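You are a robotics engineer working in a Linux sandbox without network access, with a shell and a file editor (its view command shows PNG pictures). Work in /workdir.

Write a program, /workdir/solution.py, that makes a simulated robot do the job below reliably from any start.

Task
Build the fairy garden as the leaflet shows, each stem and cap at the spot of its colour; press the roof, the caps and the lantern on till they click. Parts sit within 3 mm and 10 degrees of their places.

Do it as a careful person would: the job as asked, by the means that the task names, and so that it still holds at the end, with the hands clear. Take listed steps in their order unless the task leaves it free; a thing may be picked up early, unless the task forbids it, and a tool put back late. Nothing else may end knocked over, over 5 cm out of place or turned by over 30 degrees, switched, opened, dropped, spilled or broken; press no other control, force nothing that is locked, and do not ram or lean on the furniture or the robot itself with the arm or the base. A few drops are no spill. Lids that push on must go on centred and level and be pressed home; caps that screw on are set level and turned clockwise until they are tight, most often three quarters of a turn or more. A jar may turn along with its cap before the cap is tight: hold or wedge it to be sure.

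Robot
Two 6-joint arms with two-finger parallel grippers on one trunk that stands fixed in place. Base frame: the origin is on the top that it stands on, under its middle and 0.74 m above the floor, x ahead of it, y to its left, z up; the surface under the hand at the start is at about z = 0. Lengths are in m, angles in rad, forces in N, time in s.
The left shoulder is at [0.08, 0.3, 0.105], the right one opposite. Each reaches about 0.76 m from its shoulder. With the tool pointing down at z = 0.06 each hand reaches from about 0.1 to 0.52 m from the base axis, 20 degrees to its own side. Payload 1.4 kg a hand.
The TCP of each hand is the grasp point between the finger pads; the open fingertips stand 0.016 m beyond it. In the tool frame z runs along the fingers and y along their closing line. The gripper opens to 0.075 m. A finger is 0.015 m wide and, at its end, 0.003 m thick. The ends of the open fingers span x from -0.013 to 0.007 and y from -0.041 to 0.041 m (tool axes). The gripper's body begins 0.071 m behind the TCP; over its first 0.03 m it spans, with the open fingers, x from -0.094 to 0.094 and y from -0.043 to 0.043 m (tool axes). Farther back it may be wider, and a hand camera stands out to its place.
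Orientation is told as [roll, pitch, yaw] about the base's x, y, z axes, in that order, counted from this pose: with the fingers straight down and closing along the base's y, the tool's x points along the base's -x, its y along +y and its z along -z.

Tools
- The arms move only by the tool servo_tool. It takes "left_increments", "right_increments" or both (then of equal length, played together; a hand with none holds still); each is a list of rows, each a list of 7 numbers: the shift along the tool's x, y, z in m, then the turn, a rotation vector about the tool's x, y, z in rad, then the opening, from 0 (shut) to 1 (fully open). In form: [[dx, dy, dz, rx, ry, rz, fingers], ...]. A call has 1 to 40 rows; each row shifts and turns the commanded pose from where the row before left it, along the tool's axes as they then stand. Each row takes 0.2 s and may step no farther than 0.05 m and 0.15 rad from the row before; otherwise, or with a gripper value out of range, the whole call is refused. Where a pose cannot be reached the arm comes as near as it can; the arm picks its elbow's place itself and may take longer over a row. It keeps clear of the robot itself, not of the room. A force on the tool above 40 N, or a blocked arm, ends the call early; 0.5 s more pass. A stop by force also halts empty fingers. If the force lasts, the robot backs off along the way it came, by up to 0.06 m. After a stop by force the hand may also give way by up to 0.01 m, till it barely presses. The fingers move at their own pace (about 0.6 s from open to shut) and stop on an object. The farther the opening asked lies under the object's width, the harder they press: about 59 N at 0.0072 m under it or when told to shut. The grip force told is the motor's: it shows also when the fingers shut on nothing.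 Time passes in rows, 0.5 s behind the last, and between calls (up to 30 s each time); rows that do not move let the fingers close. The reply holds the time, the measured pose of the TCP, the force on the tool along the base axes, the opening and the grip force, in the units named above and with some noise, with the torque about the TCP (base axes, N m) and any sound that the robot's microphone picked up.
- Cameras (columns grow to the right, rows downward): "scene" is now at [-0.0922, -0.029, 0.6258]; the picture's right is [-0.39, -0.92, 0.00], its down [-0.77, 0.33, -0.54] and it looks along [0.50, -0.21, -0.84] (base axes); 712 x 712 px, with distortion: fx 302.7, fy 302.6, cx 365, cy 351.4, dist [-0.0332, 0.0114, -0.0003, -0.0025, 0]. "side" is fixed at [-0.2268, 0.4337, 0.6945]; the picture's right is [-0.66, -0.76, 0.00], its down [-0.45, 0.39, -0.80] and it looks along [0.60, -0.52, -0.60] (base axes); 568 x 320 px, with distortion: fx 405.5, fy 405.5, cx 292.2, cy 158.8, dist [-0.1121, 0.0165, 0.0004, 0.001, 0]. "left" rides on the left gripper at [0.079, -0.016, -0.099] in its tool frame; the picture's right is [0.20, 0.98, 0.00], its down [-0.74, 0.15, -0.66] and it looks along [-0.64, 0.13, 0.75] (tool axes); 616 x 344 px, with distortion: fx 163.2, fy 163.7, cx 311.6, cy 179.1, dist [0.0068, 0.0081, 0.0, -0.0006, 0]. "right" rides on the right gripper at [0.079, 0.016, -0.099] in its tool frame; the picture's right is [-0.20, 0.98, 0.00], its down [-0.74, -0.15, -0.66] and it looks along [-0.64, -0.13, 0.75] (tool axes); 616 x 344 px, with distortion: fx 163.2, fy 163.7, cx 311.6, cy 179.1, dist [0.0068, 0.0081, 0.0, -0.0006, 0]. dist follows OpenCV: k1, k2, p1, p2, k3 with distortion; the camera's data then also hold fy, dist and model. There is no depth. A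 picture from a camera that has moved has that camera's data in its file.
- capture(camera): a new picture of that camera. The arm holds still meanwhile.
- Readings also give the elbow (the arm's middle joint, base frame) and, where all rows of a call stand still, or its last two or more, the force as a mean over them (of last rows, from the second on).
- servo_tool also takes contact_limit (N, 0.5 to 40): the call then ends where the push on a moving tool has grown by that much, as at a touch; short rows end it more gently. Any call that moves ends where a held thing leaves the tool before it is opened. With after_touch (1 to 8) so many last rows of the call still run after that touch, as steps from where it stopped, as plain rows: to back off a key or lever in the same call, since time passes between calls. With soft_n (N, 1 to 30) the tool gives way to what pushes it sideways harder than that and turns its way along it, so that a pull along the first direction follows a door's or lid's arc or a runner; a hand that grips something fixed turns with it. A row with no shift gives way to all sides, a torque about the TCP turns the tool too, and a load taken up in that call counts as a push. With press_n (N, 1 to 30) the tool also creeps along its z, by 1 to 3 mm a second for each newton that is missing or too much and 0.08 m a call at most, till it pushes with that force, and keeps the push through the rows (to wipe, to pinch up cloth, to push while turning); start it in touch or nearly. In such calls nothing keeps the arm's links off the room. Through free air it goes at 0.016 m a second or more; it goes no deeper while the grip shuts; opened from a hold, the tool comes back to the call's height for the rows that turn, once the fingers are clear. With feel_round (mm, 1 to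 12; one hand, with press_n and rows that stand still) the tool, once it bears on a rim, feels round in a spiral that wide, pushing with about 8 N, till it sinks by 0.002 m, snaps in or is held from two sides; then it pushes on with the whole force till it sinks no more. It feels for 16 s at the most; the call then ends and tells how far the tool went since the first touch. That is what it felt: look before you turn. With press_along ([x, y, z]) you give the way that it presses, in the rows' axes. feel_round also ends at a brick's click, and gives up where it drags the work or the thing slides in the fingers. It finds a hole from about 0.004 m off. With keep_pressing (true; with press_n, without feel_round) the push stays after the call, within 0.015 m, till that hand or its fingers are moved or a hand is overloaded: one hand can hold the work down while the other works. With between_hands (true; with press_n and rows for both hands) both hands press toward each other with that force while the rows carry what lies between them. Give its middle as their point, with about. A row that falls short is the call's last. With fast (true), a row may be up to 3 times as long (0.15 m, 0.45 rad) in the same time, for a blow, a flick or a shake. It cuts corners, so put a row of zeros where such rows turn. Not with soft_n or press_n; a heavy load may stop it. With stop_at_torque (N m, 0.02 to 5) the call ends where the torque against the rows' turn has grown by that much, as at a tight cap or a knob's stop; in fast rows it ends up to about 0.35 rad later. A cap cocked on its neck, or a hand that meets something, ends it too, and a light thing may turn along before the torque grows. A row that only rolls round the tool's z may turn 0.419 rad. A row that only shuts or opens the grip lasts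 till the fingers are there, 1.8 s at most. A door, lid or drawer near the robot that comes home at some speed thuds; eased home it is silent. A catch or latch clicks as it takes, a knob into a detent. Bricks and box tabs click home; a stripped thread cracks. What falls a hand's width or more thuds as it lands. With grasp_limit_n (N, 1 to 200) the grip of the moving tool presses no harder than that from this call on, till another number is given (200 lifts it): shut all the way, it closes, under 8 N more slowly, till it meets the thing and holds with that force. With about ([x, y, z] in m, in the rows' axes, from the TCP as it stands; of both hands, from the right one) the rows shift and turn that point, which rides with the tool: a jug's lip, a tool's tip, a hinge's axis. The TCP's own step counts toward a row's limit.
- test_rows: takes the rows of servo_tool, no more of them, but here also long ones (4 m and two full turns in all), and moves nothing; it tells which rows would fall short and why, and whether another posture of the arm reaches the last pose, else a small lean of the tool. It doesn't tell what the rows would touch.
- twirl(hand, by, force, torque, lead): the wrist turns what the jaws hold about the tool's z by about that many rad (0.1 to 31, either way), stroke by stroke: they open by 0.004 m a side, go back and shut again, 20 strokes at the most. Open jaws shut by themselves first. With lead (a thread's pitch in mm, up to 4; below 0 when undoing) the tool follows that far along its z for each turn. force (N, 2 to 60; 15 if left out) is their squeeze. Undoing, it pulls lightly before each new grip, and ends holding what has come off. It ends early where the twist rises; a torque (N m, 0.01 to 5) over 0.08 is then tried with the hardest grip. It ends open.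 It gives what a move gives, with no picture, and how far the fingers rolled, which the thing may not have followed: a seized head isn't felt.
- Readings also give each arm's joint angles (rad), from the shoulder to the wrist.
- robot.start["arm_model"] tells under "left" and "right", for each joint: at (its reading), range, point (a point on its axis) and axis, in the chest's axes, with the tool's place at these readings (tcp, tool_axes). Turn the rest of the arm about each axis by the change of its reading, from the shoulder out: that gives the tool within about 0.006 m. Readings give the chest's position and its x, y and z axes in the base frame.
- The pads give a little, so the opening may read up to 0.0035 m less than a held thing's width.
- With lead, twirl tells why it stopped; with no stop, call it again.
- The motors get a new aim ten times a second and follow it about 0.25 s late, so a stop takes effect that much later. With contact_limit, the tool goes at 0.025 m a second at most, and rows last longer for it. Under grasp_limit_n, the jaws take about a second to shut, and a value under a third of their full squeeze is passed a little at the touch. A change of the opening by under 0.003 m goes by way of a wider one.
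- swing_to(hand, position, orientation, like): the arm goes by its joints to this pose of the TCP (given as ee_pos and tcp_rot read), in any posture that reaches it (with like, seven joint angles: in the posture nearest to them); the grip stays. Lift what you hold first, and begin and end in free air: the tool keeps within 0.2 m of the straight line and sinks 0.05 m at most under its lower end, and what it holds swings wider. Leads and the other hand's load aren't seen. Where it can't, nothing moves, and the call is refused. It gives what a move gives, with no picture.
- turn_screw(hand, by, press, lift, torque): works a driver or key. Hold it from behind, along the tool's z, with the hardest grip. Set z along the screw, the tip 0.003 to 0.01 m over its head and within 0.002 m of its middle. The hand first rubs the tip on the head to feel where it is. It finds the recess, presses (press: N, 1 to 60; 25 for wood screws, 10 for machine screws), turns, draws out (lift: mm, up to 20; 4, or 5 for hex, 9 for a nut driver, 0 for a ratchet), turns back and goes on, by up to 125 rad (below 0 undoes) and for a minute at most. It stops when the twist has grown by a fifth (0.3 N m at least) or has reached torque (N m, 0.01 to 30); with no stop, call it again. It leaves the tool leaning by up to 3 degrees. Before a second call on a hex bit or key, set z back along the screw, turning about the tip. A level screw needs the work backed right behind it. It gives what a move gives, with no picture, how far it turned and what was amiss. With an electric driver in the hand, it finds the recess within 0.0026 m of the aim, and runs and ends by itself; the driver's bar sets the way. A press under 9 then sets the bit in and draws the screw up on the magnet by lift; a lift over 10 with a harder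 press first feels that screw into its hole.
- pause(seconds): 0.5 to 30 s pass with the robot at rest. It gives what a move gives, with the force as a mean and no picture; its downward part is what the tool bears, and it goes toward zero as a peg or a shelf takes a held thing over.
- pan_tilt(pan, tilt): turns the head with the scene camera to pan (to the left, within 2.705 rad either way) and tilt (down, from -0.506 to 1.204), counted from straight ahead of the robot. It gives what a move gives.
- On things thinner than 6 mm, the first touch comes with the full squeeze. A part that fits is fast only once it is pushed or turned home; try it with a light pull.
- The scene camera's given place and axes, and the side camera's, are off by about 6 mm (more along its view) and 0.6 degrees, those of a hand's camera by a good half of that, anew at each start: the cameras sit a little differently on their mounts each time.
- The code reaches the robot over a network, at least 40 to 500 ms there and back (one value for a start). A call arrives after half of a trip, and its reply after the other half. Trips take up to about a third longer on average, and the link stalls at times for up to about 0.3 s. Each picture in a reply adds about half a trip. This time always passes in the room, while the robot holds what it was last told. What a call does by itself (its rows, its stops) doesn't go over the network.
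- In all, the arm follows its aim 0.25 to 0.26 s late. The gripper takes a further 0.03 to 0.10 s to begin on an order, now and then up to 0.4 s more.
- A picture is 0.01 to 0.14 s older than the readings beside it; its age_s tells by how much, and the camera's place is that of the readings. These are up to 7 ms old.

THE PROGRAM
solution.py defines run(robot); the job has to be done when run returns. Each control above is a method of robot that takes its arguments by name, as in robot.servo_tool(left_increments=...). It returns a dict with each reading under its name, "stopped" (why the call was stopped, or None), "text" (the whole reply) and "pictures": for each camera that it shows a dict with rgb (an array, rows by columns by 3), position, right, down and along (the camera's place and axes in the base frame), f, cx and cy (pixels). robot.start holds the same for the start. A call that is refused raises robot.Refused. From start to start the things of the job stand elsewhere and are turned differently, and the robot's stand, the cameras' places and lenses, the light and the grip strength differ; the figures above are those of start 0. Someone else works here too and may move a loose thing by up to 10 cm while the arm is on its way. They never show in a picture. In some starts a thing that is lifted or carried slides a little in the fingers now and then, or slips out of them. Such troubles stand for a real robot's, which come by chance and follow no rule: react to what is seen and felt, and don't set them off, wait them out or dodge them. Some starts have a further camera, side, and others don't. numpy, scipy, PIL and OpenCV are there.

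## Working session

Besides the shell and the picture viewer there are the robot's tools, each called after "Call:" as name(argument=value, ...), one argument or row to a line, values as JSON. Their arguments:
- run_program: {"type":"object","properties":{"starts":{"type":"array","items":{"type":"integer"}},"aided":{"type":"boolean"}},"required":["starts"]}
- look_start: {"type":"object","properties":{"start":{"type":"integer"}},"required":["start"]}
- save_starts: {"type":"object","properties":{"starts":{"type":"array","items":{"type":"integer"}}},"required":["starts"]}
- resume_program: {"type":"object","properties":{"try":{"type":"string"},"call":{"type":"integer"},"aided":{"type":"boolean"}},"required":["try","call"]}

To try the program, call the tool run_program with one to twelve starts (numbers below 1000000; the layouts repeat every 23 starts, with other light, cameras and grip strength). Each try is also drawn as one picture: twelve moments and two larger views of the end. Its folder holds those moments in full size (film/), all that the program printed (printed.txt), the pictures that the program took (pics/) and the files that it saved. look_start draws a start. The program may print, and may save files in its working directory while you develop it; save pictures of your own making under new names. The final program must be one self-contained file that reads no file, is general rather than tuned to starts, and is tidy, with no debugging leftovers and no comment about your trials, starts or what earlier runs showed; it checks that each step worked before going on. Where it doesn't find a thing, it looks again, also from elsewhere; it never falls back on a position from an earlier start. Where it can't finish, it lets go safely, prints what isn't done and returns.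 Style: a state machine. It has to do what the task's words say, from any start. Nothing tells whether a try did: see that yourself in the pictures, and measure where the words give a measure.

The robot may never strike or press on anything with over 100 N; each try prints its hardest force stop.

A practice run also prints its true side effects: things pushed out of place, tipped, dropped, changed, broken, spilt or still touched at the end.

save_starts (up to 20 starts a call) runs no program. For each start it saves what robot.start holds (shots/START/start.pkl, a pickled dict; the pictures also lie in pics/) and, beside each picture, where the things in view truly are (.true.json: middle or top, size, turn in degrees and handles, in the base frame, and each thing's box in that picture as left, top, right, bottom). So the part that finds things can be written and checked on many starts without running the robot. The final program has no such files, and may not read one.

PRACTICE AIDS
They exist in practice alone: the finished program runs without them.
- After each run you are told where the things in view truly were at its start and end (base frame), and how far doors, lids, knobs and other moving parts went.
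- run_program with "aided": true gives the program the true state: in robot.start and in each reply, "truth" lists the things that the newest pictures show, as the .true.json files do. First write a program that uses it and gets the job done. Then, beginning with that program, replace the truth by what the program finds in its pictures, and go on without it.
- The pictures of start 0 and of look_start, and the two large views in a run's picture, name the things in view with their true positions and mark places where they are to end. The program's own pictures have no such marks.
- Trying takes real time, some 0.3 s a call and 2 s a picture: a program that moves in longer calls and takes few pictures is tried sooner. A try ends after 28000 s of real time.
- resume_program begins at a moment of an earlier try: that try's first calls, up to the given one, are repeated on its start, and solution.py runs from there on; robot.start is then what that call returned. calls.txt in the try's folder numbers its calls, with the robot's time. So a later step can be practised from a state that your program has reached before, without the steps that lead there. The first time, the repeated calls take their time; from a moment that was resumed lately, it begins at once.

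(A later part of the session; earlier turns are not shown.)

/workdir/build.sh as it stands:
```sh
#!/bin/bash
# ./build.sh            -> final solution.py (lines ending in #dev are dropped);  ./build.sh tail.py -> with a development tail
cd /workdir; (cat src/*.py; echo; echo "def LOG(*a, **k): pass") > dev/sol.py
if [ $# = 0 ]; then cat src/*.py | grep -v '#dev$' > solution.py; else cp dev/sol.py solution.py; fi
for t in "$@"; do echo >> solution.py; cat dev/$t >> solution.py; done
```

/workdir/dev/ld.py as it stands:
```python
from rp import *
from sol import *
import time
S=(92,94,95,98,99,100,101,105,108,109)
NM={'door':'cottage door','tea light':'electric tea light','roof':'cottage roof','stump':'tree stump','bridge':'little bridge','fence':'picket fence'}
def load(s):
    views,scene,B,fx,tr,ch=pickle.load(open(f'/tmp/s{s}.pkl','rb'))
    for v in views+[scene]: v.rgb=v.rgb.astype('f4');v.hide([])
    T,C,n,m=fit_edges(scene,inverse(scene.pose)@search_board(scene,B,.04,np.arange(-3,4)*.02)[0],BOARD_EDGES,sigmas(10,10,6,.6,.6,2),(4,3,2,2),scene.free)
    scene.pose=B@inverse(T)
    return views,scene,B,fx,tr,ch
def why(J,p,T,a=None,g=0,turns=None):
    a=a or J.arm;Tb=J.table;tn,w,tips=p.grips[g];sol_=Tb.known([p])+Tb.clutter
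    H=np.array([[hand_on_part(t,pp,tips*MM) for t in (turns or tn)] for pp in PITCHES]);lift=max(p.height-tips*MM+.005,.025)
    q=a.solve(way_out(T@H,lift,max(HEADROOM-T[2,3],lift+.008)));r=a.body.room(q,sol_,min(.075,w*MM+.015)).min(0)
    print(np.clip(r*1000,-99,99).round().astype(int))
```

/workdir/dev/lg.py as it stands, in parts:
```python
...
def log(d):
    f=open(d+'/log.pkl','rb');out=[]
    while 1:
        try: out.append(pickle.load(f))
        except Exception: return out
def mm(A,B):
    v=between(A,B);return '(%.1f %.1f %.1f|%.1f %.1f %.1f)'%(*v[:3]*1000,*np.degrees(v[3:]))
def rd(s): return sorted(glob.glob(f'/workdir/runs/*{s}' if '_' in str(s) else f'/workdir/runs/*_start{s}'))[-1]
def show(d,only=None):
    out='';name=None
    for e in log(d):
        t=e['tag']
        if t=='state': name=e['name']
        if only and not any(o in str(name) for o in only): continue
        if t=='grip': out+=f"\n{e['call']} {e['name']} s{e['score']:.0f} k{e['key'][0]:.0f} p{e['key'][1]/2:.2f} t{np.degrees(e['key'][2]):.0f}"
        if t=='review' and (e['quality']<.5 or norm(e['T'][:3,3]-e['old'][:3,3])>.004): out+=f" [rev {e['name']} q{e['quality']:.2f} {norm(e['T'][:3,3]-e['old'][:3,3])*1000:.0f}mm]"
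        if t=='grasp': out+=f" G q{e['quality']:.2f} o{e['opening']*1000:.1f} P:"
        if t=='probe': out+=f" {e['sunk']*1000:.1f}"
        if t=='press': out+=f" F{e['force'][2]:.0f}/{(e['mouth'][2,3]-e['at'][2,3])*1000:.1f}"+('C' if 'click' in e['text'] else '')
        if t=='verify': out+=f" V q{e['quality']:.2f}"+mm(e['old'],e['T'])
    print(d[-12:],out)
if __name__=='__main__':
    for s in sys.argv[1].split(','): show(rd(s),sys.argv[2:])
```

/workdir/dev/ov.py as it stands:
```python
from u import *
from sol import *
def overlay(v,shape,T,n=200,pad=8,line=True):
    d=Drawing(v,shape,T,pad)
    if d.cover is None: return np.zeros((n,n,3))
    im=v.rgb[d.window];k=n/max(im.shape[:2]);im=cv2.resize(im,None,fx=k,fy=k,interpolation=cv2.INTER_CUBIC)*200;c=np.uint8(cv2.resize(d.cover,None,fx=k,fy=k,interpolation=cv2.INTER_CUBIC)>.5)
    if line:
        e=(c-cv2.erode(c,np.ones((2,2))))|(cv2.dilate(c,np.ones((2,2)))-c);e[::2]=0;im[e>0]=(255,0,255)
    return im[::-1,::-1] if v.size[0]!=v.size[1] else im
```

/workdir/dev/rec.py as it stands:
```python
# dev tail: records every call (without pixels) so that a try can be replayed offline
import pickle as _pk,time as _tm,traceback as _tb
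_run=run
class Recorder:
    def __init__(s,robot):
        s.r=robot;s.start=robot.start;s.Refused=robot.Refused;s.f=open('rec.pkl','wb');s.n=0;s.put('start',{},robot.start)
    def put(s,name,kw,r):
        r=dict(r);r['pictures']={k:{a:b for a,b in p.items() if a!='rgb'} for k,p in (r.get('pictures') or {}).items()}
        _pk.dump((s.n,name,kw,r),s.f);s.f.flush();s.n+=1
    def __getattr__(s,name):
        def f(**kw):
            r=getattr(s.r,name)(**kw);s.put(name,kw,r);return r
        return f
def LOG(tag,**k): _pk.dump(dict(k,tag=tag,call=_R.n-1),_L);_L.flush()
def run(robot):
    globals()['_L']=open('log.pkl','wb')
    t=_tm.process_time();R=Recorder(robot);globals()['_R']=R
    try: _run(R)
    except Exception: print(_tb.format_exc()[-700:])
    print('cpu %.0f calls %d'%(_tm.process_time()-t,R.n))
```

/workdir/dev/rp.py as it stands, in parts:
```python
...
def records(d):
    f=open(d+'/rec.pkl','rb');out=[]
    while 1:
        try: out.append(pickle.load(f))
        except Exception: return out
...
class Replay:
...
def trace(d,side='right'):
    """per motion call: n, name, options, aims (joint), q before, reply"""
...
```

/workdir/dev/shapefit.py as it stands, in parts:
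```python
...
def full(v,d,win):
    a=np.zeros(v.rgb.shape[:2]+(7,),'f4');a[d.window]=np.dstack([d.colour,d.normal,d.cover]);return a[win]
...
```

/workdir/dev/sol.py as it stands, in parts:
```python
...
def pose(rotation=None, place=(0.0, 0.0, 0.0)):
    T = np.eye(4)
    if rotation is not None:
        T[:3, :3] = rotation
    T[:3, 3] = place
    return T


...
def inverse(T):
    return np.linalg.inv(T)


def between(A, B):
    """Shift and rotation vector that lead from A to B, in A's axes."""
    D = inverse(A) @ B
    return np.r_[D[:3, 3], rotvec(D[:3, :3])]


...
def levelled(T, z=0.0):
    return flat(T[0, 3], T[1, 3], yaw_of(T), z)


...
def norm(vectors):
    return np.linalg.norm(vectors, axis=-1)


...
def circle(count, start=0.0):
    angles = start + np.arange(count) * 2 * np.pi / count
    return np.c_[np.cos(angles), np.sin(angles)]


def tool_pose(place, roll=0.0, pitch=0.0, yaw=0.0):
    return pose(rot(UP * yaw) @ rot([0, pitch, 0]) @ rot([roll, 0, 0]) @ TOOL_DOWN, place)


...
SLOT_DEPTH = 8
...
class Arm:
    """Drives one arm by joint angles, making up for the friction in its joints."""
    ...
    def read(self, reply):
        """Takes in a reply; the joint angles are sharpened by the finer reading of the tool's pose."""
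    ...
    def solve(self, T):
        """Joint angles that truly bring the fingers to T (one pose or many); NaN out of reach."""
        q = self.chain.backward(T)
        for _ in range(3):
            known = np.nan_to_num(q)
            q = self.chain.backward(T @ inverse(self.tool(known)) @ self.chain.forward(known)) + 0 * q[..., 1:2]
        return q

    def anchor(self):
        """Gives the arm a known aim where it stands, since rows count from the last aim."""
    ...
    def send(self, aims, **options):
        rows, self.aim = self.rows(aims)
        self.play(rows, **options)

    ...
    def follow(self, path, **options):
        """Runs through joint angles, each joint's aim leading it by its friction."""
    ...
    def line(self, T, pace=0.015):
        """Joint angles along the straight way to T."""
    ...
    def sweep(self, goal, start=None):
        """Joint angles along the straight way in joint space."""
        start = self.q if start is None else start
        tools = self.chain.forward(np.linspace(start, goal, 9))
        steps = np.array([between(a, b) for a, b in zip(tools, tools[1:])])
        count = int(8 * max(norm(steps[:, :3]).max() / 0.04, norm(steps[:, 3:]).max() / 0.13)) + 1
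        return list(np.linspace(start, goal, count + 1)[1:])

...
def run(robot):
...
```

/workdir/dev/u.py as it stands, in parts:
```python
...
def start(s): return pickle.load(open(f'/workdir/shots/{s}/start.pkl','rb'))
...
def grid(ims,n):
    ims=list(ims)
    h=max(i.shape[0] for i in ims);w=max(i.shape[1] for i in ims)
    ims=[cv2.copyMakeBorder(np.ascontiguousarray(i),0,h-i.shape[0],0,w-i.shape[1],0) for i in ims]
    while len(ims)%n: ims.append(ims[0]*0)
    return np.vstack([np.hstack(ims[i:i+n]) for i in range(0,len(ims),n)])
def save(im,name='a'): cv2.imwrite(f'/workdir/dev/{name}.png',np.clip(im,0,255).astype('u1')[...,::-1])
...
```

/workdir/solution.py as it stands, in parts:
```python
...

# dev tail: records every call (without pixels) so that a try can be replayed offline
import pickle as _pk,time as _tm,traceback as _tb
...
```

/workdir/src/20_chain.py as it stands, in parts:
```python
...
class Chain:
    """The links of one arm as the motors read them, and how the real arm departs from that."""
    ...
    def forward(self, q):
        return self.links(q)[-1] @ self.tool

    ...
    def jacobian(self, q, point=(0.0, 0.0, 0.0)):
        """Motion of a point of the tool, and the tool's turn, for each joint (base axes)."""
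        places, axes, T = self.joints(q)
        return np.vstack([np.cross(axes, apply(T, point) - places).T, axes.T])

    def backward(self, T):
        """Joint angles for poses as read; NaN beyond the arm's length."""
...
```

```bash
cd /workdir/dev
cat >> lg.py <<'E'
def replay(d,hook,stop=None,own=True):
    """runs the try's own program on its recording; hook(tag,data,locals,call)"""
    import types
    m=types.ModuleType('m');src=open(d+'/solution.py' if own else '/workdir/dev/sol.py').read().split('# dev tail')[0];exec(compile(src,'m','exec'),m.__dict__)
    R=Replay(d,stop,strict=True);m.print=lambda *a:None
    m.LOG=lambda tag,**k:hook(tag,k,sys._getframe(1).f_locals,R.n-1)
    try: m.run(R)
    except End: pass
from ov import overlay
def label(im,t):
    im=np.ascontiguousarray(np.clip(im,0,255).astype('u1'));cv2.putText(im,str(t),(2,12),0,.42,(255,255,0));return im
E
python - <<'E'
s=open('lg.py').read()
a=s.index("if __name__");b=s.index("def replay")
open('lg.py','w').write(s[:a]+s[b:]+s[a:b])
E
sed -i "s/'click' in e\['text'\]/'snap' in e['text']/" lg.py
cat > t16.py <<'E'
from lg import *
ims=[]
for s,stop in ((4,300),(92,360),(1,130),(19,90)):
    seen=set()
    def hook(tag,k,l,n):
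        if tag in('grasp','hover','probe') and (tag,k['name']) not in seen:
            seen.add((tag,k['name']));p=l['part'];v=l['view'];a=l['arm']
            if tag=='grasp': print(s,p.name,'G',mm(k['old'],k['T']),'inhand',mm(inverse(k['hold']),inverse(k['tool'])@k['T']),end=' ');ims.append(label(overlay(v,p.shape,k['T'],250,14),f'{s} grasp'))
            if tag=='hover': print('H',mm(k['old'],k['T']),'board',mm(levelled(k['board']),k['board']));ims.append(label(overlay(v,p.shape,k['old'],250,14),'hover'))
    replay(rd(s),hook,stop)
save(grid(ims,6))
E
python t16.py
```

```text
4 door G (0.2 0.8 0.0|-0.0 0.0 0.1) inhand (-0.4 0.5 0.6|0.2 0.2 0.3) H (0.1 1.2 0.0|0.0 -0.0 -1.3) board (0.0 0.0 0.3|-0.0 0.0 0.0)
4 tea light G (-2.3 2.9 -0.0|-0.1 -0.1 0.0) inhand (-2.4 3.1 0.1|-0.0 0.5 -0.0) H (0.7 -0.7 -0.0|-0.2 -0.1 -0.0) board (0.0 0.0 0.4|0.1 -0.0 0.0)
92 door G (0.3 0.5 0.0|-0.0 0.0 -0.1) inhand (-0.0 0.8 -0.2|0.2 0.1 0.0) H (0.0 1.3 0.0|0.1 0.0 -1.3) board (0.0 -0.0 0.1|0.1 0.0 0.0)
92 tea light G (-3.0 1.6 -0.0|-0.1 -0.1 -0.0) inhand (-2.3 1.5 -0.2|-0.2 -0.7 -0.1) H (1.3 -0.8 -0.0|-0.2 -0.1 -0.0) board (-0.0 0.0 0.1|0.1 0.1 0.0)
1 door G (-0.1 -0.5 -0.0|0.0 -0.0 0.0) inhand (-0.4 0.0 0.4|0.3 0.1 0.0) H (-0.0 0.4 -0.0|0.1 -0.0 0.3) board (0.0 -0.0 0.2|0.2 -0.0 0.0)
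1 tea light G (-2.7 2.4 -0.0|-0.1 -0.1 0.0) inhand (-2.8 2.0 -0.2|-0.2 -0.2 0.2) 19 door G (0.4 -0.4 -0.0|-0.0 0.0 0.1) inhand (-0.2 0.4 0.9|-0.1 0.2 -0.1) H (0.1 0.6 0.0|0.0 0.0 -0.3) board (0.0 0.0 0.3|0.1 0.1 0.0)
```

View /workdir/dev/a.png

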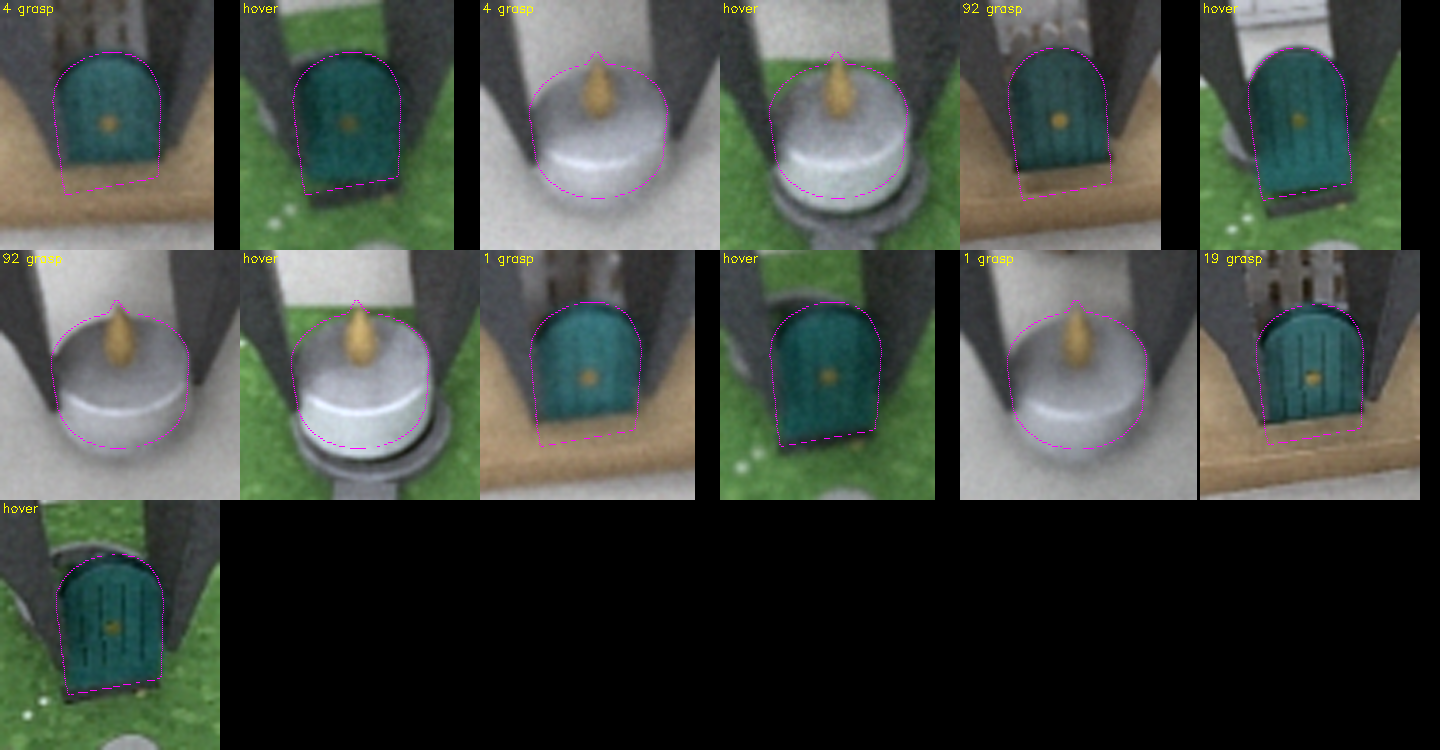

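```bash
cd /workdir/dev; cat > plot.py <<'E'
import numpy as np,cv2
def scatter(x,y,xl,yl,title='',c=None,n=300):
    im=np.full((n,n,3),255,'u1');f=lambda a,b:(int((a-xl[0])/(xl[1]-xl[0])*n),int(n-(b-yl[0])/(yl[1]-yl[0])*n))
    st=lambda l:min(s for s in(.1,.2,.5,1,2,5,10,20,50,100,200,500) if (l[1]-l[0])/s<=13)
    for a in np.arange(np.ceil(xl[0]/st(xl))*st(xl),xl[1],st(xl)): cv2.line(im,f(a,yl[0]),f(a,yl[1]),(120,)*3 if abs(a)<1e-9 else (225,)*3);cv2.putText(im,'%g'%round(a,2),(f(a,0)[0]-6,n-3),0,.28,(0,0,0))
    for b in np.arange(np.ceil(yl[0]/st(yl))*st(yl),yl[1],st(yl)): cv2.line(im,f(xl[0],b),f(xl[1],b),(120,)*3 if abs(b)<1e-9 else (225,)*3);cv2.putText(im,'%g'%round(b,2),(1,f(0,b)[1]+3),0,.28,(0,0,0))
    C=[(220,0,0),(0,150,0),(0,0,230),(200,140,0),(160,0,180),(0,160,180),(0,0,0),(120,120,120),(255,100,150),(100,200,0),(90,50,0),(0,80,120)]
    for i,(a,b) in enumerate(zip(x,y)): cv2.circle(im,f(np.clip(a,*xl),np.clip(b,*yl)),1+(len(x)<150),C[0 if c is None else int(c[i])%12],-1)
    cv2.putText(im,title,(25,12),0,.42,(0,0,0));return im
E
cat > t17.py <<'E'
from lg import *
from plot import *
P=[(i,e) for i,s in enumerate((94,4,1,19,11,92)) for e in log(rd(s)) if e['tag']=='pulse']
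c=np.array([i for i,e in P]);A,W,G=(np.array([e[k] for i,e in P])*1000 for k in('pulse','wanted','got'))
ims=[]
for j in range(6): m=W[:,j]!=0;ims.append(scatter(A[m,j],G[m,j],(-35,35),(-16,16),f'J{j+1} pulse->got',c[m],250))
for j in range(6): m=W[:,j]!=0;ims.append(scatter(W[m,j],G[m,j],(-16,16),(-16,16),f'wanted->got',c[m],250));print(j,m.sum(),np.std((G-W)[m,j]).round(2),np.std(G[~m,j]).round(2),np.median(abs(G[~m,j])).round(2))
save(grid(ims,6))
print(np.array([norm(e['gap'])*1000 for i,e in P[:120]]).round(1))
E
python t17.py
```

```text
0 2084 6.2 2.73 0.91
1 1121 9.99 6.51 0.52
2 1805 8.64 4.22 0.51
3 1858 7.91 4.55 0.53
4 979 11.43 5.23 0.49
5 707 5.78 3.4 0.55
[1.8 2.1 2.7 0.5 2.5 0.7 0.8 0.7 1.  0.7 1.1 1.7 1.4 1.4 1.9 1.  2.4 1.5 0.9 0.9 0.5 0.4 0.5 0.5 2.4 1.9 1.8 1.  0.5 0.4 0.4 0.4 2.8 3.4 2.2 1.1 0.6 0.5 0.6 0.6 0.4 2.3
 1.4 3.3 1.1 4.1 4.9 2.5 1.4 3.3 2.3 0.5 1.2 2.2 2.2 1.4 0.5 0.4 2.7 0.5 0.9 1.4 1.5 0.4 0.5 0.4 2.4 1.9 1.4 0.6 1.2 0.8 0.4 0.8 0.7 3.4 2.1 1.9 1.6 1.1 1.  2.8 2.3 1.3
 1.2 1.2 1.3 0.5 0.7 1.5 2.  1.2 0.7 0.5 1.6 0.5 3.6 1.  1.8 1.1 2.3 1.5 1.5 1.  0.4 0.8 2.7 1.1 0.9 1.1 1.5 2.4 1.  0.4 0.9 4.5 0.5 0.5 0.5 0.9]
```

View /workdir/dev/a.png

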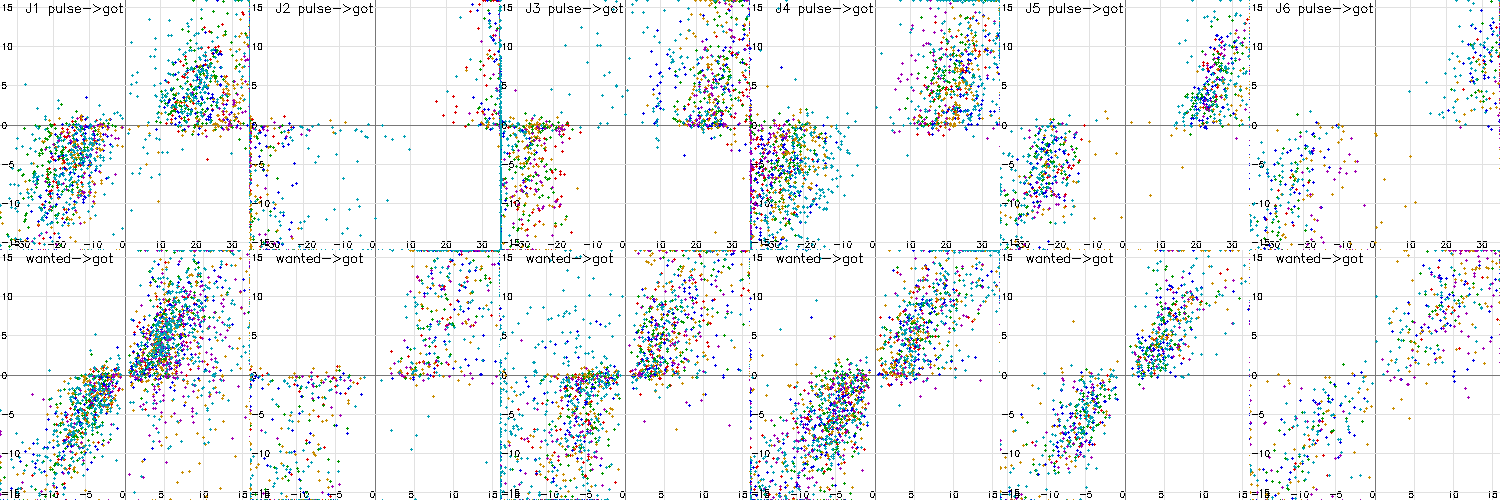

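```bash
cd /workdir/dev; cat > t18.py <<'E'
from lg import *
from plot import *
ims=[];K=np.array([80,80,80,10,10,10])
for s in (94,4,1):
    tr,ch=trace(rd(s));n=[t['n'] for t in tr];E=np.array([(-t['tau']/K-(t['aims'][-1]-t['q']))*1000 for t in tr])
    for j in range(6): ims.append(scatter(n,E[:,j],(0,1500),(-30,30),f'{s} J{j+1}',n=250))
save(grid(ims,6))
rec=records(rd(4));ch=Chain('right',rec[0][3]['arm_model']['right']['range']);M=None
for n,nm,kw,r in rec[256:300]:
    if nm=='capture':
        p=r['pictures']['right'];C=pose(Rotation.from_matrix(RR(p)).as_matrix(),p['position'])
        if M is None: M=inverse(T)@C
        print(n,'cap',(ch.backward(C@inverse(M))*1000).round(1),p['position'])
    else: T=tool_pose(r['right_ee_pos'],*r['right_tcp_rot']);print(n,'   ',(ch.backward(T)*1000).round(1),np.delete(r['right_joint angles'],2)*1000,r['right_ee_pos']) if n>270 else 0
E
python t18.py
```

```text
258 cap [1278.2 -426.9 2206.8 1194.  1637.5  435.6] [ 0.0243 -0.2018  0.1934]
264 cap [1285.  -355.3 2488.   869.5 1644.3  446. ] [ 0.0233 -0.201   0.1149]
268 cap [ 275.7  242.  1626.3 1121.4 1593.3  -22.3] [ 0.282  -0.2243  0.1895]
271 cap [ 283.3  264.8 1697.  1032.5 1593.5  -22.4] [ 0.284  -0.2219  0.165 ]
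272     [ 284.4  272.7 1764.   947.3 1593.3  -22.3] [ 284.  272. 1765.  946. 1593.  -21.] [0.3792, -0.2116, 0.0587]
273 cap [ 284.8  272.9 1765.   945.6 1593.8  -21.4] [ 0.284  -0.2214  0.1445]
274     [ 279.1  288.6 1765.4  926.1 1593.1  -22.7] [ 279.  288. 1765.  927. 1595.  -21.] [0.3835, -0.2122, 0.0533]
275     [ 280.   281.9 1766.2  947.7 1605.6  -21.8] [ 279.  283. 1765.  949. 1606.  -21.] [0.379, -0.2153, 0.0554]
276     [ 296.4  284.  1763.2  948.6 1607.8  -20.4] [ 297.  283. 1763.  949. 1607.  -21.] [0.3782, -0.2102, 0.0555]
277 cap [ 295.2  283.1 1764.9  947.2 1606.7  -21.8] [ 0.2836 -0.2199  0.1423]
278     [ 280.3  282.2 1765.3  920.3 1607.   -21.4] [ 279.  283. 1765.  922. 1607.  -21.] [0.3857, -0.2135, 0.0554]
279     [ 279.2  283.4 1764.4  945.2 1596.4  -22.5] [ 281.  283. 1765.  946. 1597.  -21.] [0.3797, -0.2138, 0.0553]
280 cap [ 279.5  283.3 1764.8  944.4 1597.4  -21.7] [ 0.2851 -0.2227  0.1421]
281     [ 283.6  282.5 1764.3  923.1 1598.   -22.1] [ 284.  283. 1765.  923. 1599.  -21.] [0.3846, -0.2111, 0.0555]
282     [ 285.   282.7 1764.4  947.  1592.9  -19.8] [ 284.  283. 1765.  948. 1592.  -21.] [0.3786, -0.2114, 0.0555]
283     [ 276.6  283.7 1762.7  927.8 1590.1  -22.1] [ 276.  283. 1765.  927. 1590.  -21.] [0.3842, -0.2123, 0.0555]
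284 cap [ 275.9  283.1 1764.5  926.6 1590.1  -22.1] [ 0.288  -0.2223  0.1405]
285     [ 278.7  284.2 1761.9  944.9 1590.3  -23. ] [ 279.  283. 1765.  944. 1590.  -23.] [0.3802, -0.2128, 0.0556]
286     [ 282.9  281.7 1765.7  944.8 1590.5  -21.8] [ 283.  283. 1765.  948. 1592.  -21.] [0.3789, -0.2117, 0.0555]
287     [ 284.   282.9 1763.6  947.4 1602.6  -21.8] [ 284.  283. 1765.  948. 1602.  -21.] [0.3793, -0.2133, 0.0557]
288     [ 283.8  293.4 1765.   946.5 1602.9  -21. ] [ 284.  293. 1765.  948. 1604.  -21.] [0.3786, -0.2136, 0.0521]
289 cap [ 283.1  294.6 1764.2  946.8 1603.1  -21.9] [ 0.2851 -0.2222  0.1399]
290     [ 284.9  291.6 1764.   947.2 1604.9  -20.9] [ 284.  291. 1765.  948. 1604.  -21.] [0.3788, -0.2135, 0.0529]
291 cap [ 283.9  292.4 1763.4  946.9 1603.2  -20.9] [ 0.2851 -0.2219  0.1405]
292     [ 283.5  291.3 1761.2  946.5 1595.8  -21.3] [ 284.  291. 1761.  948. 1597.  -21.] [0.3795, -0.2122, 0.0536]
293     [ 284.1  291.4 1760.7  946.9 1597.8  -20.7] [ 283.  291. 1761.  948. 1597.  -21.] [0.3796, -0.2123, 0.0537]
294     [ 283.   291.8 1752.2  947.1 1597.8  -19.8] [ 283.  291. 1752.  948. 1597.  -21.] [0.3821, -0.2119, 0.0556]
295 cap [ 281.8  292.1 1754.2  945.1 1595.9  -21.9] [ 0.2873 -0.2214  0.1418]
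296     [ 279.6  290.4 1754.1  951.5 1595.5  -22.2] [ 279.  291. 1752.  953. 1595.  -23.] [0.3808, -0.2132, 0.0556]
297 cap [ 279.1  291.8 1753.5  951.3 1594.7  -22.1] [ 0.2867 -0.2222  0.1426]
298     [ 281.4  304.3 1752.8  953.  1596.1  -20.4] [ 281.  304. 1752.  953. 1595.  -21.] [0.38, -0.2128, 0.0516]
299 cap [ 280.   305.1 1752.9  951.6 1595.5  -22.2] [ 0.2872 -0.2219  0.1398]
```

View /workdir/dev/a.png

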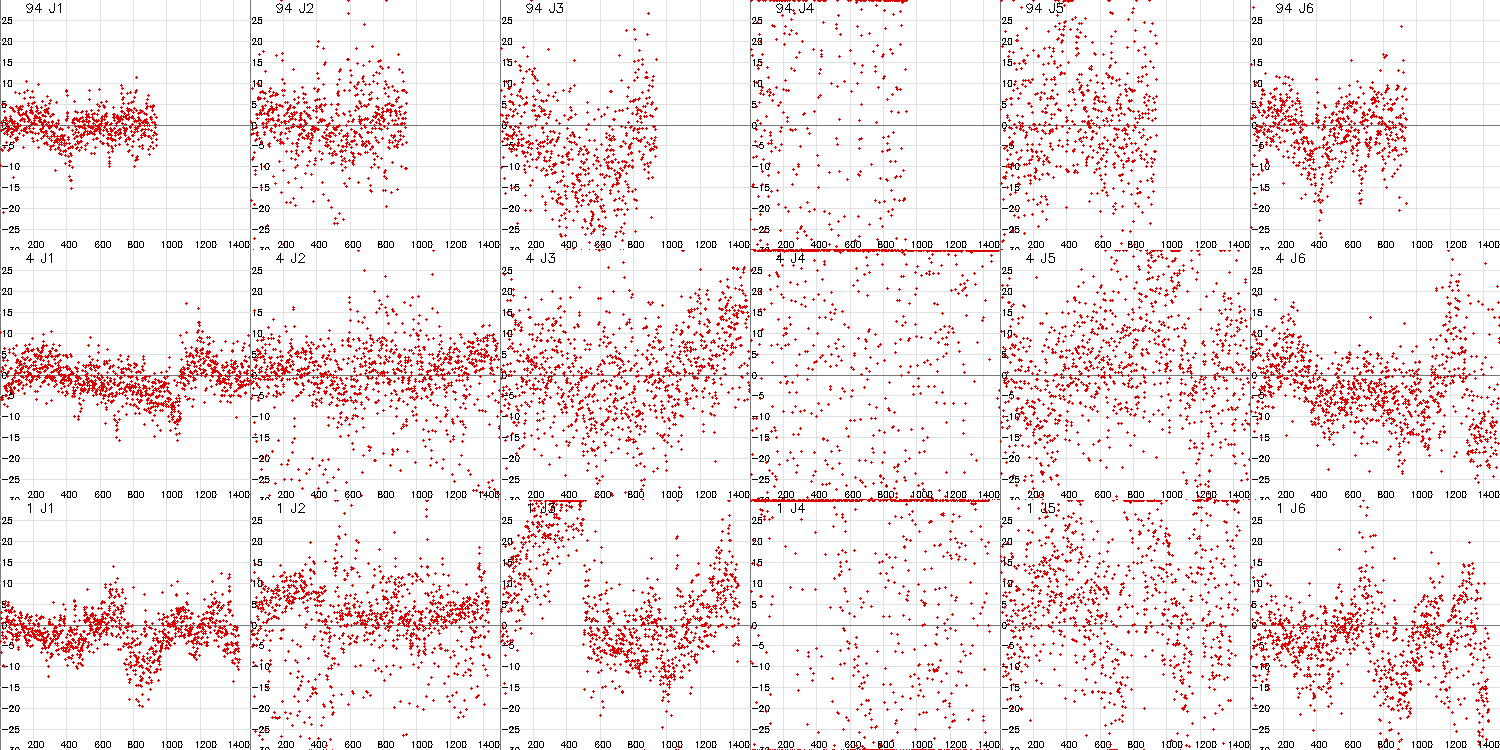

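```bash
cd /workdir; cat > dev/ilc.py <<'E'
def _run(robot):
    a=Arm(robot,'right');rng=np.random.default_rng(1)
    a.follow(a.sweep(np.array([a.q[0],-.3,1.8,1.3,np.pi/2,0])))
    a.follow(a.sweep(np.array([0.1,-.3,1.8,1.3,np.pi/2,0])))
    q0=a.solve(tool_pose([.33,-.25,.11],0,-.15,.2));a.follow(a.sweep(q0))
    s=np.array([1,1,1,-1,1,1]);D=a.DRAG
    V={'A':lambda q,b:[q+b-s*(D+.012)]*2+[q+b+s*D]*3+[q],
       'B':lambda q,b:[q+b-s*(D+.018)]*2+[q+b+s*(D-.008),q+b+s*D,q+b+s*D,q],
       'C':lambda q,b:[q+b+s*(D*k+e)*w for k,e,w in((1,.02,-1),(1,.014,1),(1,.01,-1),(1,.007,1),(1,.004,-1),(1,.002,1))]+[q]}
    for name,f in V.items():
        a.anchor();b=np.zeros(6)
        for i in range(8): a.send(f(q0,b));LOG('rep',v=name,e=a.q-q0,raw=np.delete(a.reply['right_joint angles'],2)-q0)
        for t in range(4):
            q=q0+rng.normal(0,.005,6)
            for i in range(4):
                a.send(f(q,b));LOG('ilc',v=name,e=a.q-q,x=(a.chain.forward(a.q)-a.chain.forward(q))[:3,3]);b=b-.8*(a.q-q)
    def tau():
        r=robot.pause(seconds=2.);return a.chain.jacobian(a.q).T@np.r_[r['right_contact_force'],r['right_moment']]
    for size,n,m in((.15,36,2),(.004,36,2),(.004,2,25)):
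        a.anchor();t0=tau()
        for i in range(m): a.send([q0+rng.uniform(-1,1,6)*size*[.5,.1,.1,.3,.5,.5] for _ in range(n)]+[q0])
        a.send([a.q]);t1=tau();a.anchor();LOG('drift',v=(size,n,m),t=np.array([t0,t1,tau()]))
E
./build.sh rec.py ilc.py
```

```text
(no output)
```

Call:
run_program(
  starts=[1,4],
  aided=true,
)

```text
start 1: the program ran to its end; ended at 242 s after 128 calls; force stops 0; side effects: none; picture: runs/015_start1/film.png
truly, at the start (base frame, m): garden base middle [0.259, -0.284, 0.015], turned -91.0 degrees; electric tea light middle [0.182, -0.09, 0.017], turned -99.0 degrees; lower storey middle [0.28, -0.095, 0.023], turned -92.0 degrees; upper storey middle [0.361, -0.091, 0.019], turned -115.0 degrees; chimney pot middle [0.45, -0.098, 0.01], turned -93.0 degrees; cottage door middle [0.232, -0.001, 0.025], turned -81.0 degrees; picket fence middle [0.272, 0.005, 0.021], turned -81.0 degrees; picket fence middle [0.311, 0.011, 0.021], turned -81.0 degrees; picket fence middle [0.351, 0.017, 0.021], turned -81.0 degrees; tall stem middle [0.37, -0.489, 0.03], turned -127.0 degrees; medium stem middle [0.403, -0.535, 0.023], turned -95.0 degrees; short stem middle [0.362, -0.637, 0.016], turned -128.0 degrees; lamp post middle [0.423, -0.384, 0.033], turned -59.0 degrees; tree stump middle [0.497, -0.555, 0.01], turned -98.0 degrees; little bridge middle [0.109, -0.478, 0.016], turned -95.0 degrees; cottage roof middle [0.431, 0.023, 0.032], turned -96.0 degrees
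truly, at the end (base frame, m): garden base middle [0.259, -0.284, 0.015], turned -91.0 degrees; electric tea light middle [0.182, -0.09, 0.017], turned -99.0 degrees; lower storey middle [0.28, -0.095, 0.023], turned -92.0 degrees; upper storey middle [0.361, -0.091, 0.019], turned -115.0 degrees; chimney pot middle [0.45, -0.098, 0.01], turned -93.0 degrees; cottage door middle [0.232, -0.001, 0.025], turned -81.0 degrees; picket fence middle [0.272, 0.005, 0.021], turned -81.0 degrees; picket fence middle [0.311, 0.011, 0.021], turned -81.0 degrees; picket fence middle [0.351, 0.017, 0.021], turned -81.0 degrees; tall stem middle [0.37, -0.489, 0.03], turned -127.0 degrees; medium stem middle [0.403, -0.535, 0.023], turned -95.0 degrees; short stem middle [0.362, -0.637, 0.016], turned -128.0 degrees; lamp post middle [0.423, -0.384, 0.033], turned -59.0 degrees; tree stump middle [0.497, -0.555, 0.01], turned -98.0 degrees; little bridge middle [0.109, -0.478, 0.016], turned -95.0 degrees; cottage roof middle [0.431, 0.023, 0.032], turned -96.0 degrees
cpu 1 calls 129

start 4: the program ran to its end; ended at 239 s after 128 calls; force stops 0; side effects: none; picture: runs/015_start4/film.png
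truly, at the start (base frame, m): garden base middle [0.347, -0.288, 0.015], turned -91.0 degrees; electric tea light middle [0.101, -0.147, 0.017], turned -118.0 degrees; lower storey middle [0.31, -0.101, 0.023], turned -89.0 degrees; upper storey middle [0.4, -0.097, 0.019], turned -79.0 degrees; chimney pot middle [0.457, -0.077, 0.01], turned -92.0 degrees; cottage door middle [0.205, 0.01, 0.025], turned -94.0 degrees; picket fence middle [0.244, 0.007, 0.021], turned -94.0 degrees; picket fence middle [0.284, 0.004, 0.021], turned -94.0 degrees; picket fence middle [0.324, 0.001, 0.021], turned -94.0 degrees; tall stem middle [0.265, -0.485, 0.03], turned -53.0 degrees; medium stem middle [0.362, -0.527, 0.023], turned -108.0 degrees; short stem middle [0.315, -0.577, 0.016], turned -114.0 degrees; lamp post middle [0.448, -0.492, 0.033], turned -107.0 degrees; tree stump middle [0.572, -0.584, 0.01], turned -122.0 degrees; little bridge middle [0.172, -0.522, 0.016], turned -77.0 degrees; cottage roof middle [0.436, 0.023, 0.032], turned -79.0 degrees
truly, at the end (base frame, m): garden base middle [0.347, -0.288, 0.015], turned -91.0 degrees; electric tea light middle [0.101, -0.147, 0.017], turned -118.0 degrees; lower storey middle [0.31, -0.101, 0.023], turned -89.0 degrees; upper storey middle [0.4, -0.097, 0.019], turned -79.0 degrees; chimney pot middle [0.457, -0.077, 0.01], turned -92.0 degrees; cottage door middle [0.205, 0.01, 0.025], turned -94.0 degrees; picket fence middle [0.244, 0.007, 0.021], turned -94.0 degrees; picket fence middle [0.284, 0.004, 0.021], turned -94.0 degrees; picket fence middle [0.324, 0.001, 0.021], turned -94.0 degrees; tall stem middle [0.265, -0.485, 0.03], turned -53.0 degrees; medium stem middle [0.362, -0.527,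 0.023], turned -108.0 degrees; short stem middle [0.315, -0.577, 0.016], turned -114.0 degrees; lamp post middle [0.448, -0.492, 0.033], turned -107.0 degrees; tree stump middle [0.572, -0.584, 0.01], turned -122.0 degrees; little bridge middle [0.172, -0.522, 0.016], turned -77.0 degrees; cottage roof middle [0.436, 0.023, 0.032], turned -79.0 degrees
cpu 1 calls 129
```

```bash
cd /workdir/dev; cat > t19.py <<'E'
from lg import *
for s in (1,4):
    L=log(rd(s))
    for v in sorted({e['v'] for e in L if e['tag']=='rep'}):
        E=np.array([e['e'] for e in L if e['tag']=='rep' and e['v']==v])*1000;print(s,v,'rep mean',E.mean(0).round(1),'sd',E[1:].std(0).round(1),'trend',(E[-3:].mean(0)-E[1:4].mean(0)).round(1))
        print('   xy',np.array([norm(e['x'][:2])*1000 for e in L if e['tag']=='ilc' and e['v']==v]).round(1),'joint rms',np.sqrt((np.array([e['e'] for e in L if e['tag']=='ilc' and e['v']==v])[3:]**2).mean(0)).round(4)*1000)
    for e in L:
        if e['tag']=='drift': print(e['v'],e['t'].round(2).tolist())
E
python t19.py
```

```text
1 A rep mean [-1.3 -4.2 -4.8  7.6  0.3 -0.8] sd [1.2 1.9 2.1 1.5 1.2 1.7] trend [ 1.5 -2.9 -0.6  2.3 -0.3  0.4]
   xy [1.6 0.4 0.8 0.6 0.8 0.6 0.1 0.5 1.  0.1 0.1 0.2 1.5 0.8 0.4 0.4] joint rms [1.4 4.2 2.8 2.6 2.  2. ]
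1 B rep mean [-5.1 -3.3 -5.4  8.2 -3.9 -4.7] sd [2.2 1.5 1.7 1.8 1.3 2. ] trend [-4.   0.6 -1.7  3.  -2.2 -2.5]
   xy [1.9 0.9 0.4 0.5 0.4 0.8 0.8 0.3 0.2 1.2 0.2 0.2 0.4 0.7 0.7 0.3] joint rms [1.5 3.2 3.3 3.  1.7 2.3]
1 C rep mean [-2.2 -8.4  2.   0.6 -3.4 -4. ] sd [0.6 0.3 0.7 1.5 0.9 1.2] trend [-0.1 -0.2 -1.5  2.7 -0.6  1.9]
   xy [1.3 1.4 0.5 1.1 2.7 1.1 1.4 1.  3.6 1.3 1.1 0.9 0.9 0.8 0.9 0.8] joint rms [2.  2.7 3.2 3.5 1.7 2.6]
(0.15, 36, 2) [[-0.15, 0.04, -0.66, -0.6, 0.09, -0.01], [0.31, -0.27, -1.2, -0.8, -0.18, 0.04], [0.12, -0.17, -0.8, -0.57, -0.08, 0.02]]
(0.004, 36, 2) [[-0.16, 0.11, -0.75, -0.75, 0.11, -0.01], [-0.13, 0.01, 0.0, -0.02, 0.09, -0.03], [-0.01, -0.14, -0.48, -0.33, -0.04, -0.03]]
(0.004, 2, 25) [[-0.09, 0.17, 0.17, 0.02, 0.07, -0.1], [-0.09, 0.45, 0.62, 0.11, 0.05, 0.03], [-0.04, 0.07, 0.07, -0.01, 0.03, 0.0]]
4 A rep mean [-1.6 -3.6 -4.7  5.5  1.4 -3.4] sd [1.6 3.  1.1 1.8 1.2 2.8] trend [-2.5  3.5  0.6 -1.1  0.4 -4.5]
   xy [1.9 0.3 0.4 0.6 1.1 0.7 1.4 1.2 0.8 1.3 3.1 0.8 0.9 1.2 1.4 0.4] joint rms [2.6 3.6 5.7 5.3 2.  3.6]
4 B rep mean [-3.9 -4.3 -1.   3.4 -1.1 -4.9] sd [3.  3.8 2.9 1.9 1.8 2.7] trend [ 2.   0.5  3.9  1.5 -0.3  1.4]
   xy [1.8 1.3 0.5 2.1 1.  1.4 1.6 0.7 1.3 1.7 1.4 0.4 0.6 2.  0.8 0.3] joint rms [2.9 4.1 4.2 5.2 1.6 3.9]
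4 C rep mean [ 1.6 -5.  -2.9  5.8 -1.4 -1.1] sd [1.2 1.9 0.4 2.4 0.8 0.5] trend [-1.7 -3.4  0.5  1.9 -0.5 -0.4]
   xy [1.6 0.7 1.  1.  0.3 0.6 1.3 0.4 2.  1.3 1.3 0.9 2.5 0.3 0.8 1.2] joint rms [2.3 3.2 6.5 4.1 1.9 1.2]
(0.15, 36, 2) [[-0.12, 0.29, 0.35, 0.04, 0.13, -0.01], [0.11, -0.26, -1.21, -0.86, -0.1, 0.03], [0.04, 0.14, -0.03, -0.14, -0.05, -0.01]]
(0.004, 36, 2) [[-0.16, 0.44, 0.06, -0.33, 0.09, -0.03], [0.06, 0.25, 0.47, 0.18, -0.01, -0.01], [-0.05, 0.18, 0.61, 0.38, 0.04, -0.01]]
(0.004, 2, 25) [[0.28, 0.19, 0.44, 0.22, -0.14, -0.02], [-0.01, 0.6, 1.04, 0.39, 0.04, -0.02], [-0.15, 0.41, 0.59, 0.13, 0.1, -0.07]]
```

```bash
cd /workdir/dev; cat > t20.py <<'E'
from lg import *
s=4
L=log(rd(s));ch=Chain('right',start(0)['arm_model']['right']['range']);q0=ch.backward(tool_pose([.33,-.25,.11],0,-.15,.2));J=ch.jacobian(q0);print(J.round(2))
for v in 'AB':
    E=np.array([e['e'] for e in L if e['tag']=='rep' and e['v']==v])*1000;print(np.c_[E,E@J.T].round(1))
rec=records(rd(s))
for n,nm,kw,r in rec[78:100]: print(n,nm[:5],r['clock'],(np.delete(r['right_joint angles'],2)*1000).astype(int),r['right_contact_force'],r['right_moment'],r['left_contact_force'])
E
python t20.py
```

```text
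[[-0.05  0.   -0.25 -0.24  0.03 -0.01]
 [ 0.27  0.   -0.05 -0.04 -0.16  0.04]
 [ 0.   -0.25 -0.24  0.01  0.   -0.  ]
 [ 0.   -0.18 -0.18 -0.18 -0.97  0.15]
 [ 0.    0.98  0.98  0.98 -0.18  0.03]
 [ 1.    0.    0.    0.   -0.15 -0.99]]
[[-0.8  5.1 -0.7  4.1 -1.8 -0.  -0.8 -0.1 -1.1  0.2  8.7 -0.5]
 [-2.  -9.6 -4.6  8.8  1.6  1.3 -0.8 -0.9  3.6 -0.4 -5.6 -3.4]
 [-1.  -8.2 -6.2  6.9  0.7 -5.1 -0.  -0.6  3.7 -0.1 -7.7  3.9]
 [ 1.3 -2.9 -6.6  4.1  2.  -1.5  0.7  0.1  2.4 -1.2 -5.8  2.5]
 [-1.2 -3.3 -3.6  3.5  3.  -3.2  0.2 -0.9  1.8 -2.7 -4.   1.6]
 [-1.6 -2.6 -4.1  4.8  0.9 -4.9  0.  -0.8  1.7 -1.2 -2.2  3.2]
 [-3.6 -1.1 -5.5  4.7  0.5 -7.4  0.5 -1.3  1.7 -1.3 -2.1  3.6]
 [-4.  -6.5 -5.9  7.1  4.  -6.6  0.2 -2.1  3.2 -3.9 -6.2  1.9]]
[[-1.9 -6.3  2.2 -1.5 -0.  -3.6 -0.1 -0.7  1.   0.5 -5.6  1.7]
 [-8.2 -8.6 -2.6  4.7  0.7 -7.7 -0.  -2.8  2.8 -0.6 -6.7 -0.6]
 [-0.4 -6.2 -3.2  5.3  0.7 -3.3 -0.4 -0.5  2.4 -0.5 -4.3  2.7]
 [-7.9 -0.5 -4.4  1.3 -4.9 -7.   1.1 -1.5  1.2  4.4 -2.8 -0.2]
 [-2.1  0.8 -2.   1.8 -1.  -3.7  0.2 -0.6  0.3  0.3  0.7  1.7]
 [-1.   0.5 -4.2  6.7 -0.8 -0.2 -0.5 -0.2  1.   0.2  3.  -0.7]
 [-3.1 -6.1  2.4  3.3 -2.4 -5.3 -1.3 -0.9  1.   1.6 -0.1  2.5]
 [-6.4 -8.1  3.5  5.8 -1.3 -8.3 -2.  -2.3  1.2 -0.2  1.2  2.1]]
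78 servo 142.6 [ 182   42 1820 1124 1573  -17] [-1.6, -0.1, -1.9] [0.03, -0.06, 0.01] [-0.5, -0.6, 1.0]
79 servo 144.5 [ 183   45 1812 1129 1573  -19] [2.5, -0.6, 0.6] [-0.02, 0.01, 0.01] [-0.1, -0.3, 0.2]
80 swing 145.3 [ 180   45 1812 1129 1573  -19] [1.1, 0.6, 0.0] [-0.04, 0.03, -0.02] [-0.2, 1.1, 0.0]
81 pause 147.9 [ 180   45 1812 1129 1573  -19] [-0.2, -0.4, -1.2] [-0.07, -0.03, -0.02] [-1.1, -0.6, 0.4]
82 servo 156.4 [ 120   40 1831 1131 1531  -52] [6.2, 1.5, 1.2] [0.15, -0.08, -0.09] [-0.4, 0.5, -0.1]
83 servo 157.8 [ 185   38 1831 1136 1571  -10] [1.0, 1.1, 0.9] [-0.01, 0.06, -0.05] [0.0, 0.2, 0.0]
84 servo 166.4 [ 190   38 1831 1141 1543    3] [4.1, -0.7, 2.5] [-0.16, -0.09, 0.14] [0.1, 0.3, 0.3]
85 servo 167.5 [ 187   37 1831 1121 1569  -35] [2.4, 1.8, 0.5] [-0.01, -0.02, 0.01] [0.5, -0.2, 0.1]
86 servo 168.3 [ 188   37 1831 1121 1571  -35] [2.9, 0.2, 0.4] [0.0, 0.0, 0.02] [-0.3, 0.5, 0.1]
87 pause 170.9 [ 188   37 1831 1121 1571  -35] [3.5, 1.1, 1.2] [0.03, 0.03, -0.01] [-0.5, -0.3, 0.0]
88 swing 171.6 [ 190   37 1831 1121 1571  -35] [1.8, -0.3, -0.5] [0.01, 0.04, 0.05] [-0.4, -1.5, -0.3]
89 pause 174.2 [ 190   37 1831 1121 1571  -35] [0.6, 0.2, -0.5] [0.03, 0.02, 0.02] [0.3, 0.2, 0.1]
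90 swing 174.9 [ 190   37 1831 1121 1571  -35] [0.2, -0.5, -0.9] [0.02, 0.0, 0.03] [-0.4, -0.3, -0.2]
91 pause 177.5 [ 190   37 1831 1121 1571  -35] [1.5, -0.3, -1.6] [0.0, 0.03, 0.0] [0.4, -0.1, -0.7]
92 servo 185.5 [ 187   37 1831 1121 1569  -24] [-2.9, -0.6, -2.5] [-0.03, -0.04, 0.1] [0.0, -0.8, -0.3]
93 servo 193.4 [ 188   37 1829 1121 1571  -23] [-1.5, -1.6, -1.8] [0.0, -0.04, 0.12] [0.1, -0.6, 0.3]
94 servo 194.2 [ 188   37 1829 1121 1569  -24] [-0.8, -0.3, -1.5] [0.02, -0.03, 0.0] [0.3, -0.4, -0.1]
95 pause 196.8 [ 188   37 1829 1121 1569  -24] [-0.9, 0.0, -1.1] [-0.02, -0.03, 0.01] [-0.5, -0.6, 0.7]
96 swing 197.6 [ 188   37 1829 1121 1569  -24] [-0.9, 0.2, -3.0] [0.01, -0.04, 0.0] [-0.2, 0.0, -0.5]
97 pause 200.2 [ 188   37 1829 1121 1569  -24] [-1.6, -0.5, -0.8] [0.0, -0.02, 0.0] [0.3, 0.3, 1.2]
98 swing 200.9 [ 188   37 1829 1121 1569  -24] [-2.0, 0.2, -0.5] [0.02, -0.02, 0.02] [0.0, 0.3, -0.7]
99 pause 203.5 [ 188   37 1827 1121 1569  -24] [-1.1, 0.6, -0.8] [0.0, -0.01, 0.06] [0.9, -0.6, 0.3]
```

```bash
cd /workdir/dev; cat > t21.py <<'E'
from lg import *
X=[];Y=[]
for s in (94,4,1,92,11,19):
    tr,ch=trace(rd(s))
    for a,b in zip(tr,tr[1:]):
        if b['n']==a['n']+1 and abs(a['q']-b['q']).max()<.08 and not any(t['r']['stopped'] or 'out of' in t['r']['text'] for t in(a,b)):
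            X.append((b['aims'][-1]-b['q'])-(a['aims'][-1]-a['q']));Y.append(-(b['tau']-a['tau']))
X=np.array(X);Y=np.array(Y);m=abs(X).max(1)>.012;print(m.sum(),X[m].std(0))
K=np.linalg.lstsq(X[m],Y[m],rcond=None)[0];print(K.T.round(1));print((Y-X@K).std(0))
# is the pose reading made from the stepped angles?
rec=records(rd('014_start4'));Q=np.array([np.delete(r['right_joint angles'],2) for n,nm,kw,r in rec if 'right_ee_pos' in r]);P=np.array([tool_pose(r['right_ee_pos'],*r['right_tcp_rot']) for n,nm,kw,r in rec if 'right_ee_pos' in r])
F=ch.forward(Q);print('pos',((F-P)[:,:3,3]*1000).std(0),'rot',np.array([between(a,b)[3:] for a,b in zip(F,P)]).std(0)*1000)
for j in range(6):
    st=np.arange(1.2,3,.0001);v=np.unique(Q[:,j])*1000;c=abs(np.exp(2j*np.pi*v/st[:,None]).mean(1));print(j,st[c.argmax()].round(3),c.max().round(2),end=' | ')
E
sed -i "s/for s in (94,4,1,92,11,19)/for s in (94,'014_start4','014_start1',92,11,19)/" t21.py; python t21.py
```

```text
1372 [0.0056 0.0194 0.0117 0.0131 0.0108 0.0068]
[[ 16.6   1.   -1.   -0.6  -7.8   2.4]
 [ -4.1  11.7  45.    0.5   2.1  -0. ]
 [ -2.3 -30.3  76.5   5.    0.1  -4.7]
 [  0.2 -38.8  35.1   5.7  -1.   -1.3]
 [ -8.   -0.6   0.1   0.4   6.5  -3.2]
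 [ -1.1   0.6  -0.4  -0.3  -0.6   5.3]]
[0.2887 0.4571 0.9006 0.5756 0.1604 0.0813]
pos [0.2578 0.2382 0.2523] rot [0.9351 1.1327 0.9389]
0 2.342 0.54 | 1 2.342 0.52 | 2 2.342 0.52 | 3 1.745 0.53 | 4 1.745 0.54 | 5 2.342 0.54 | 
```

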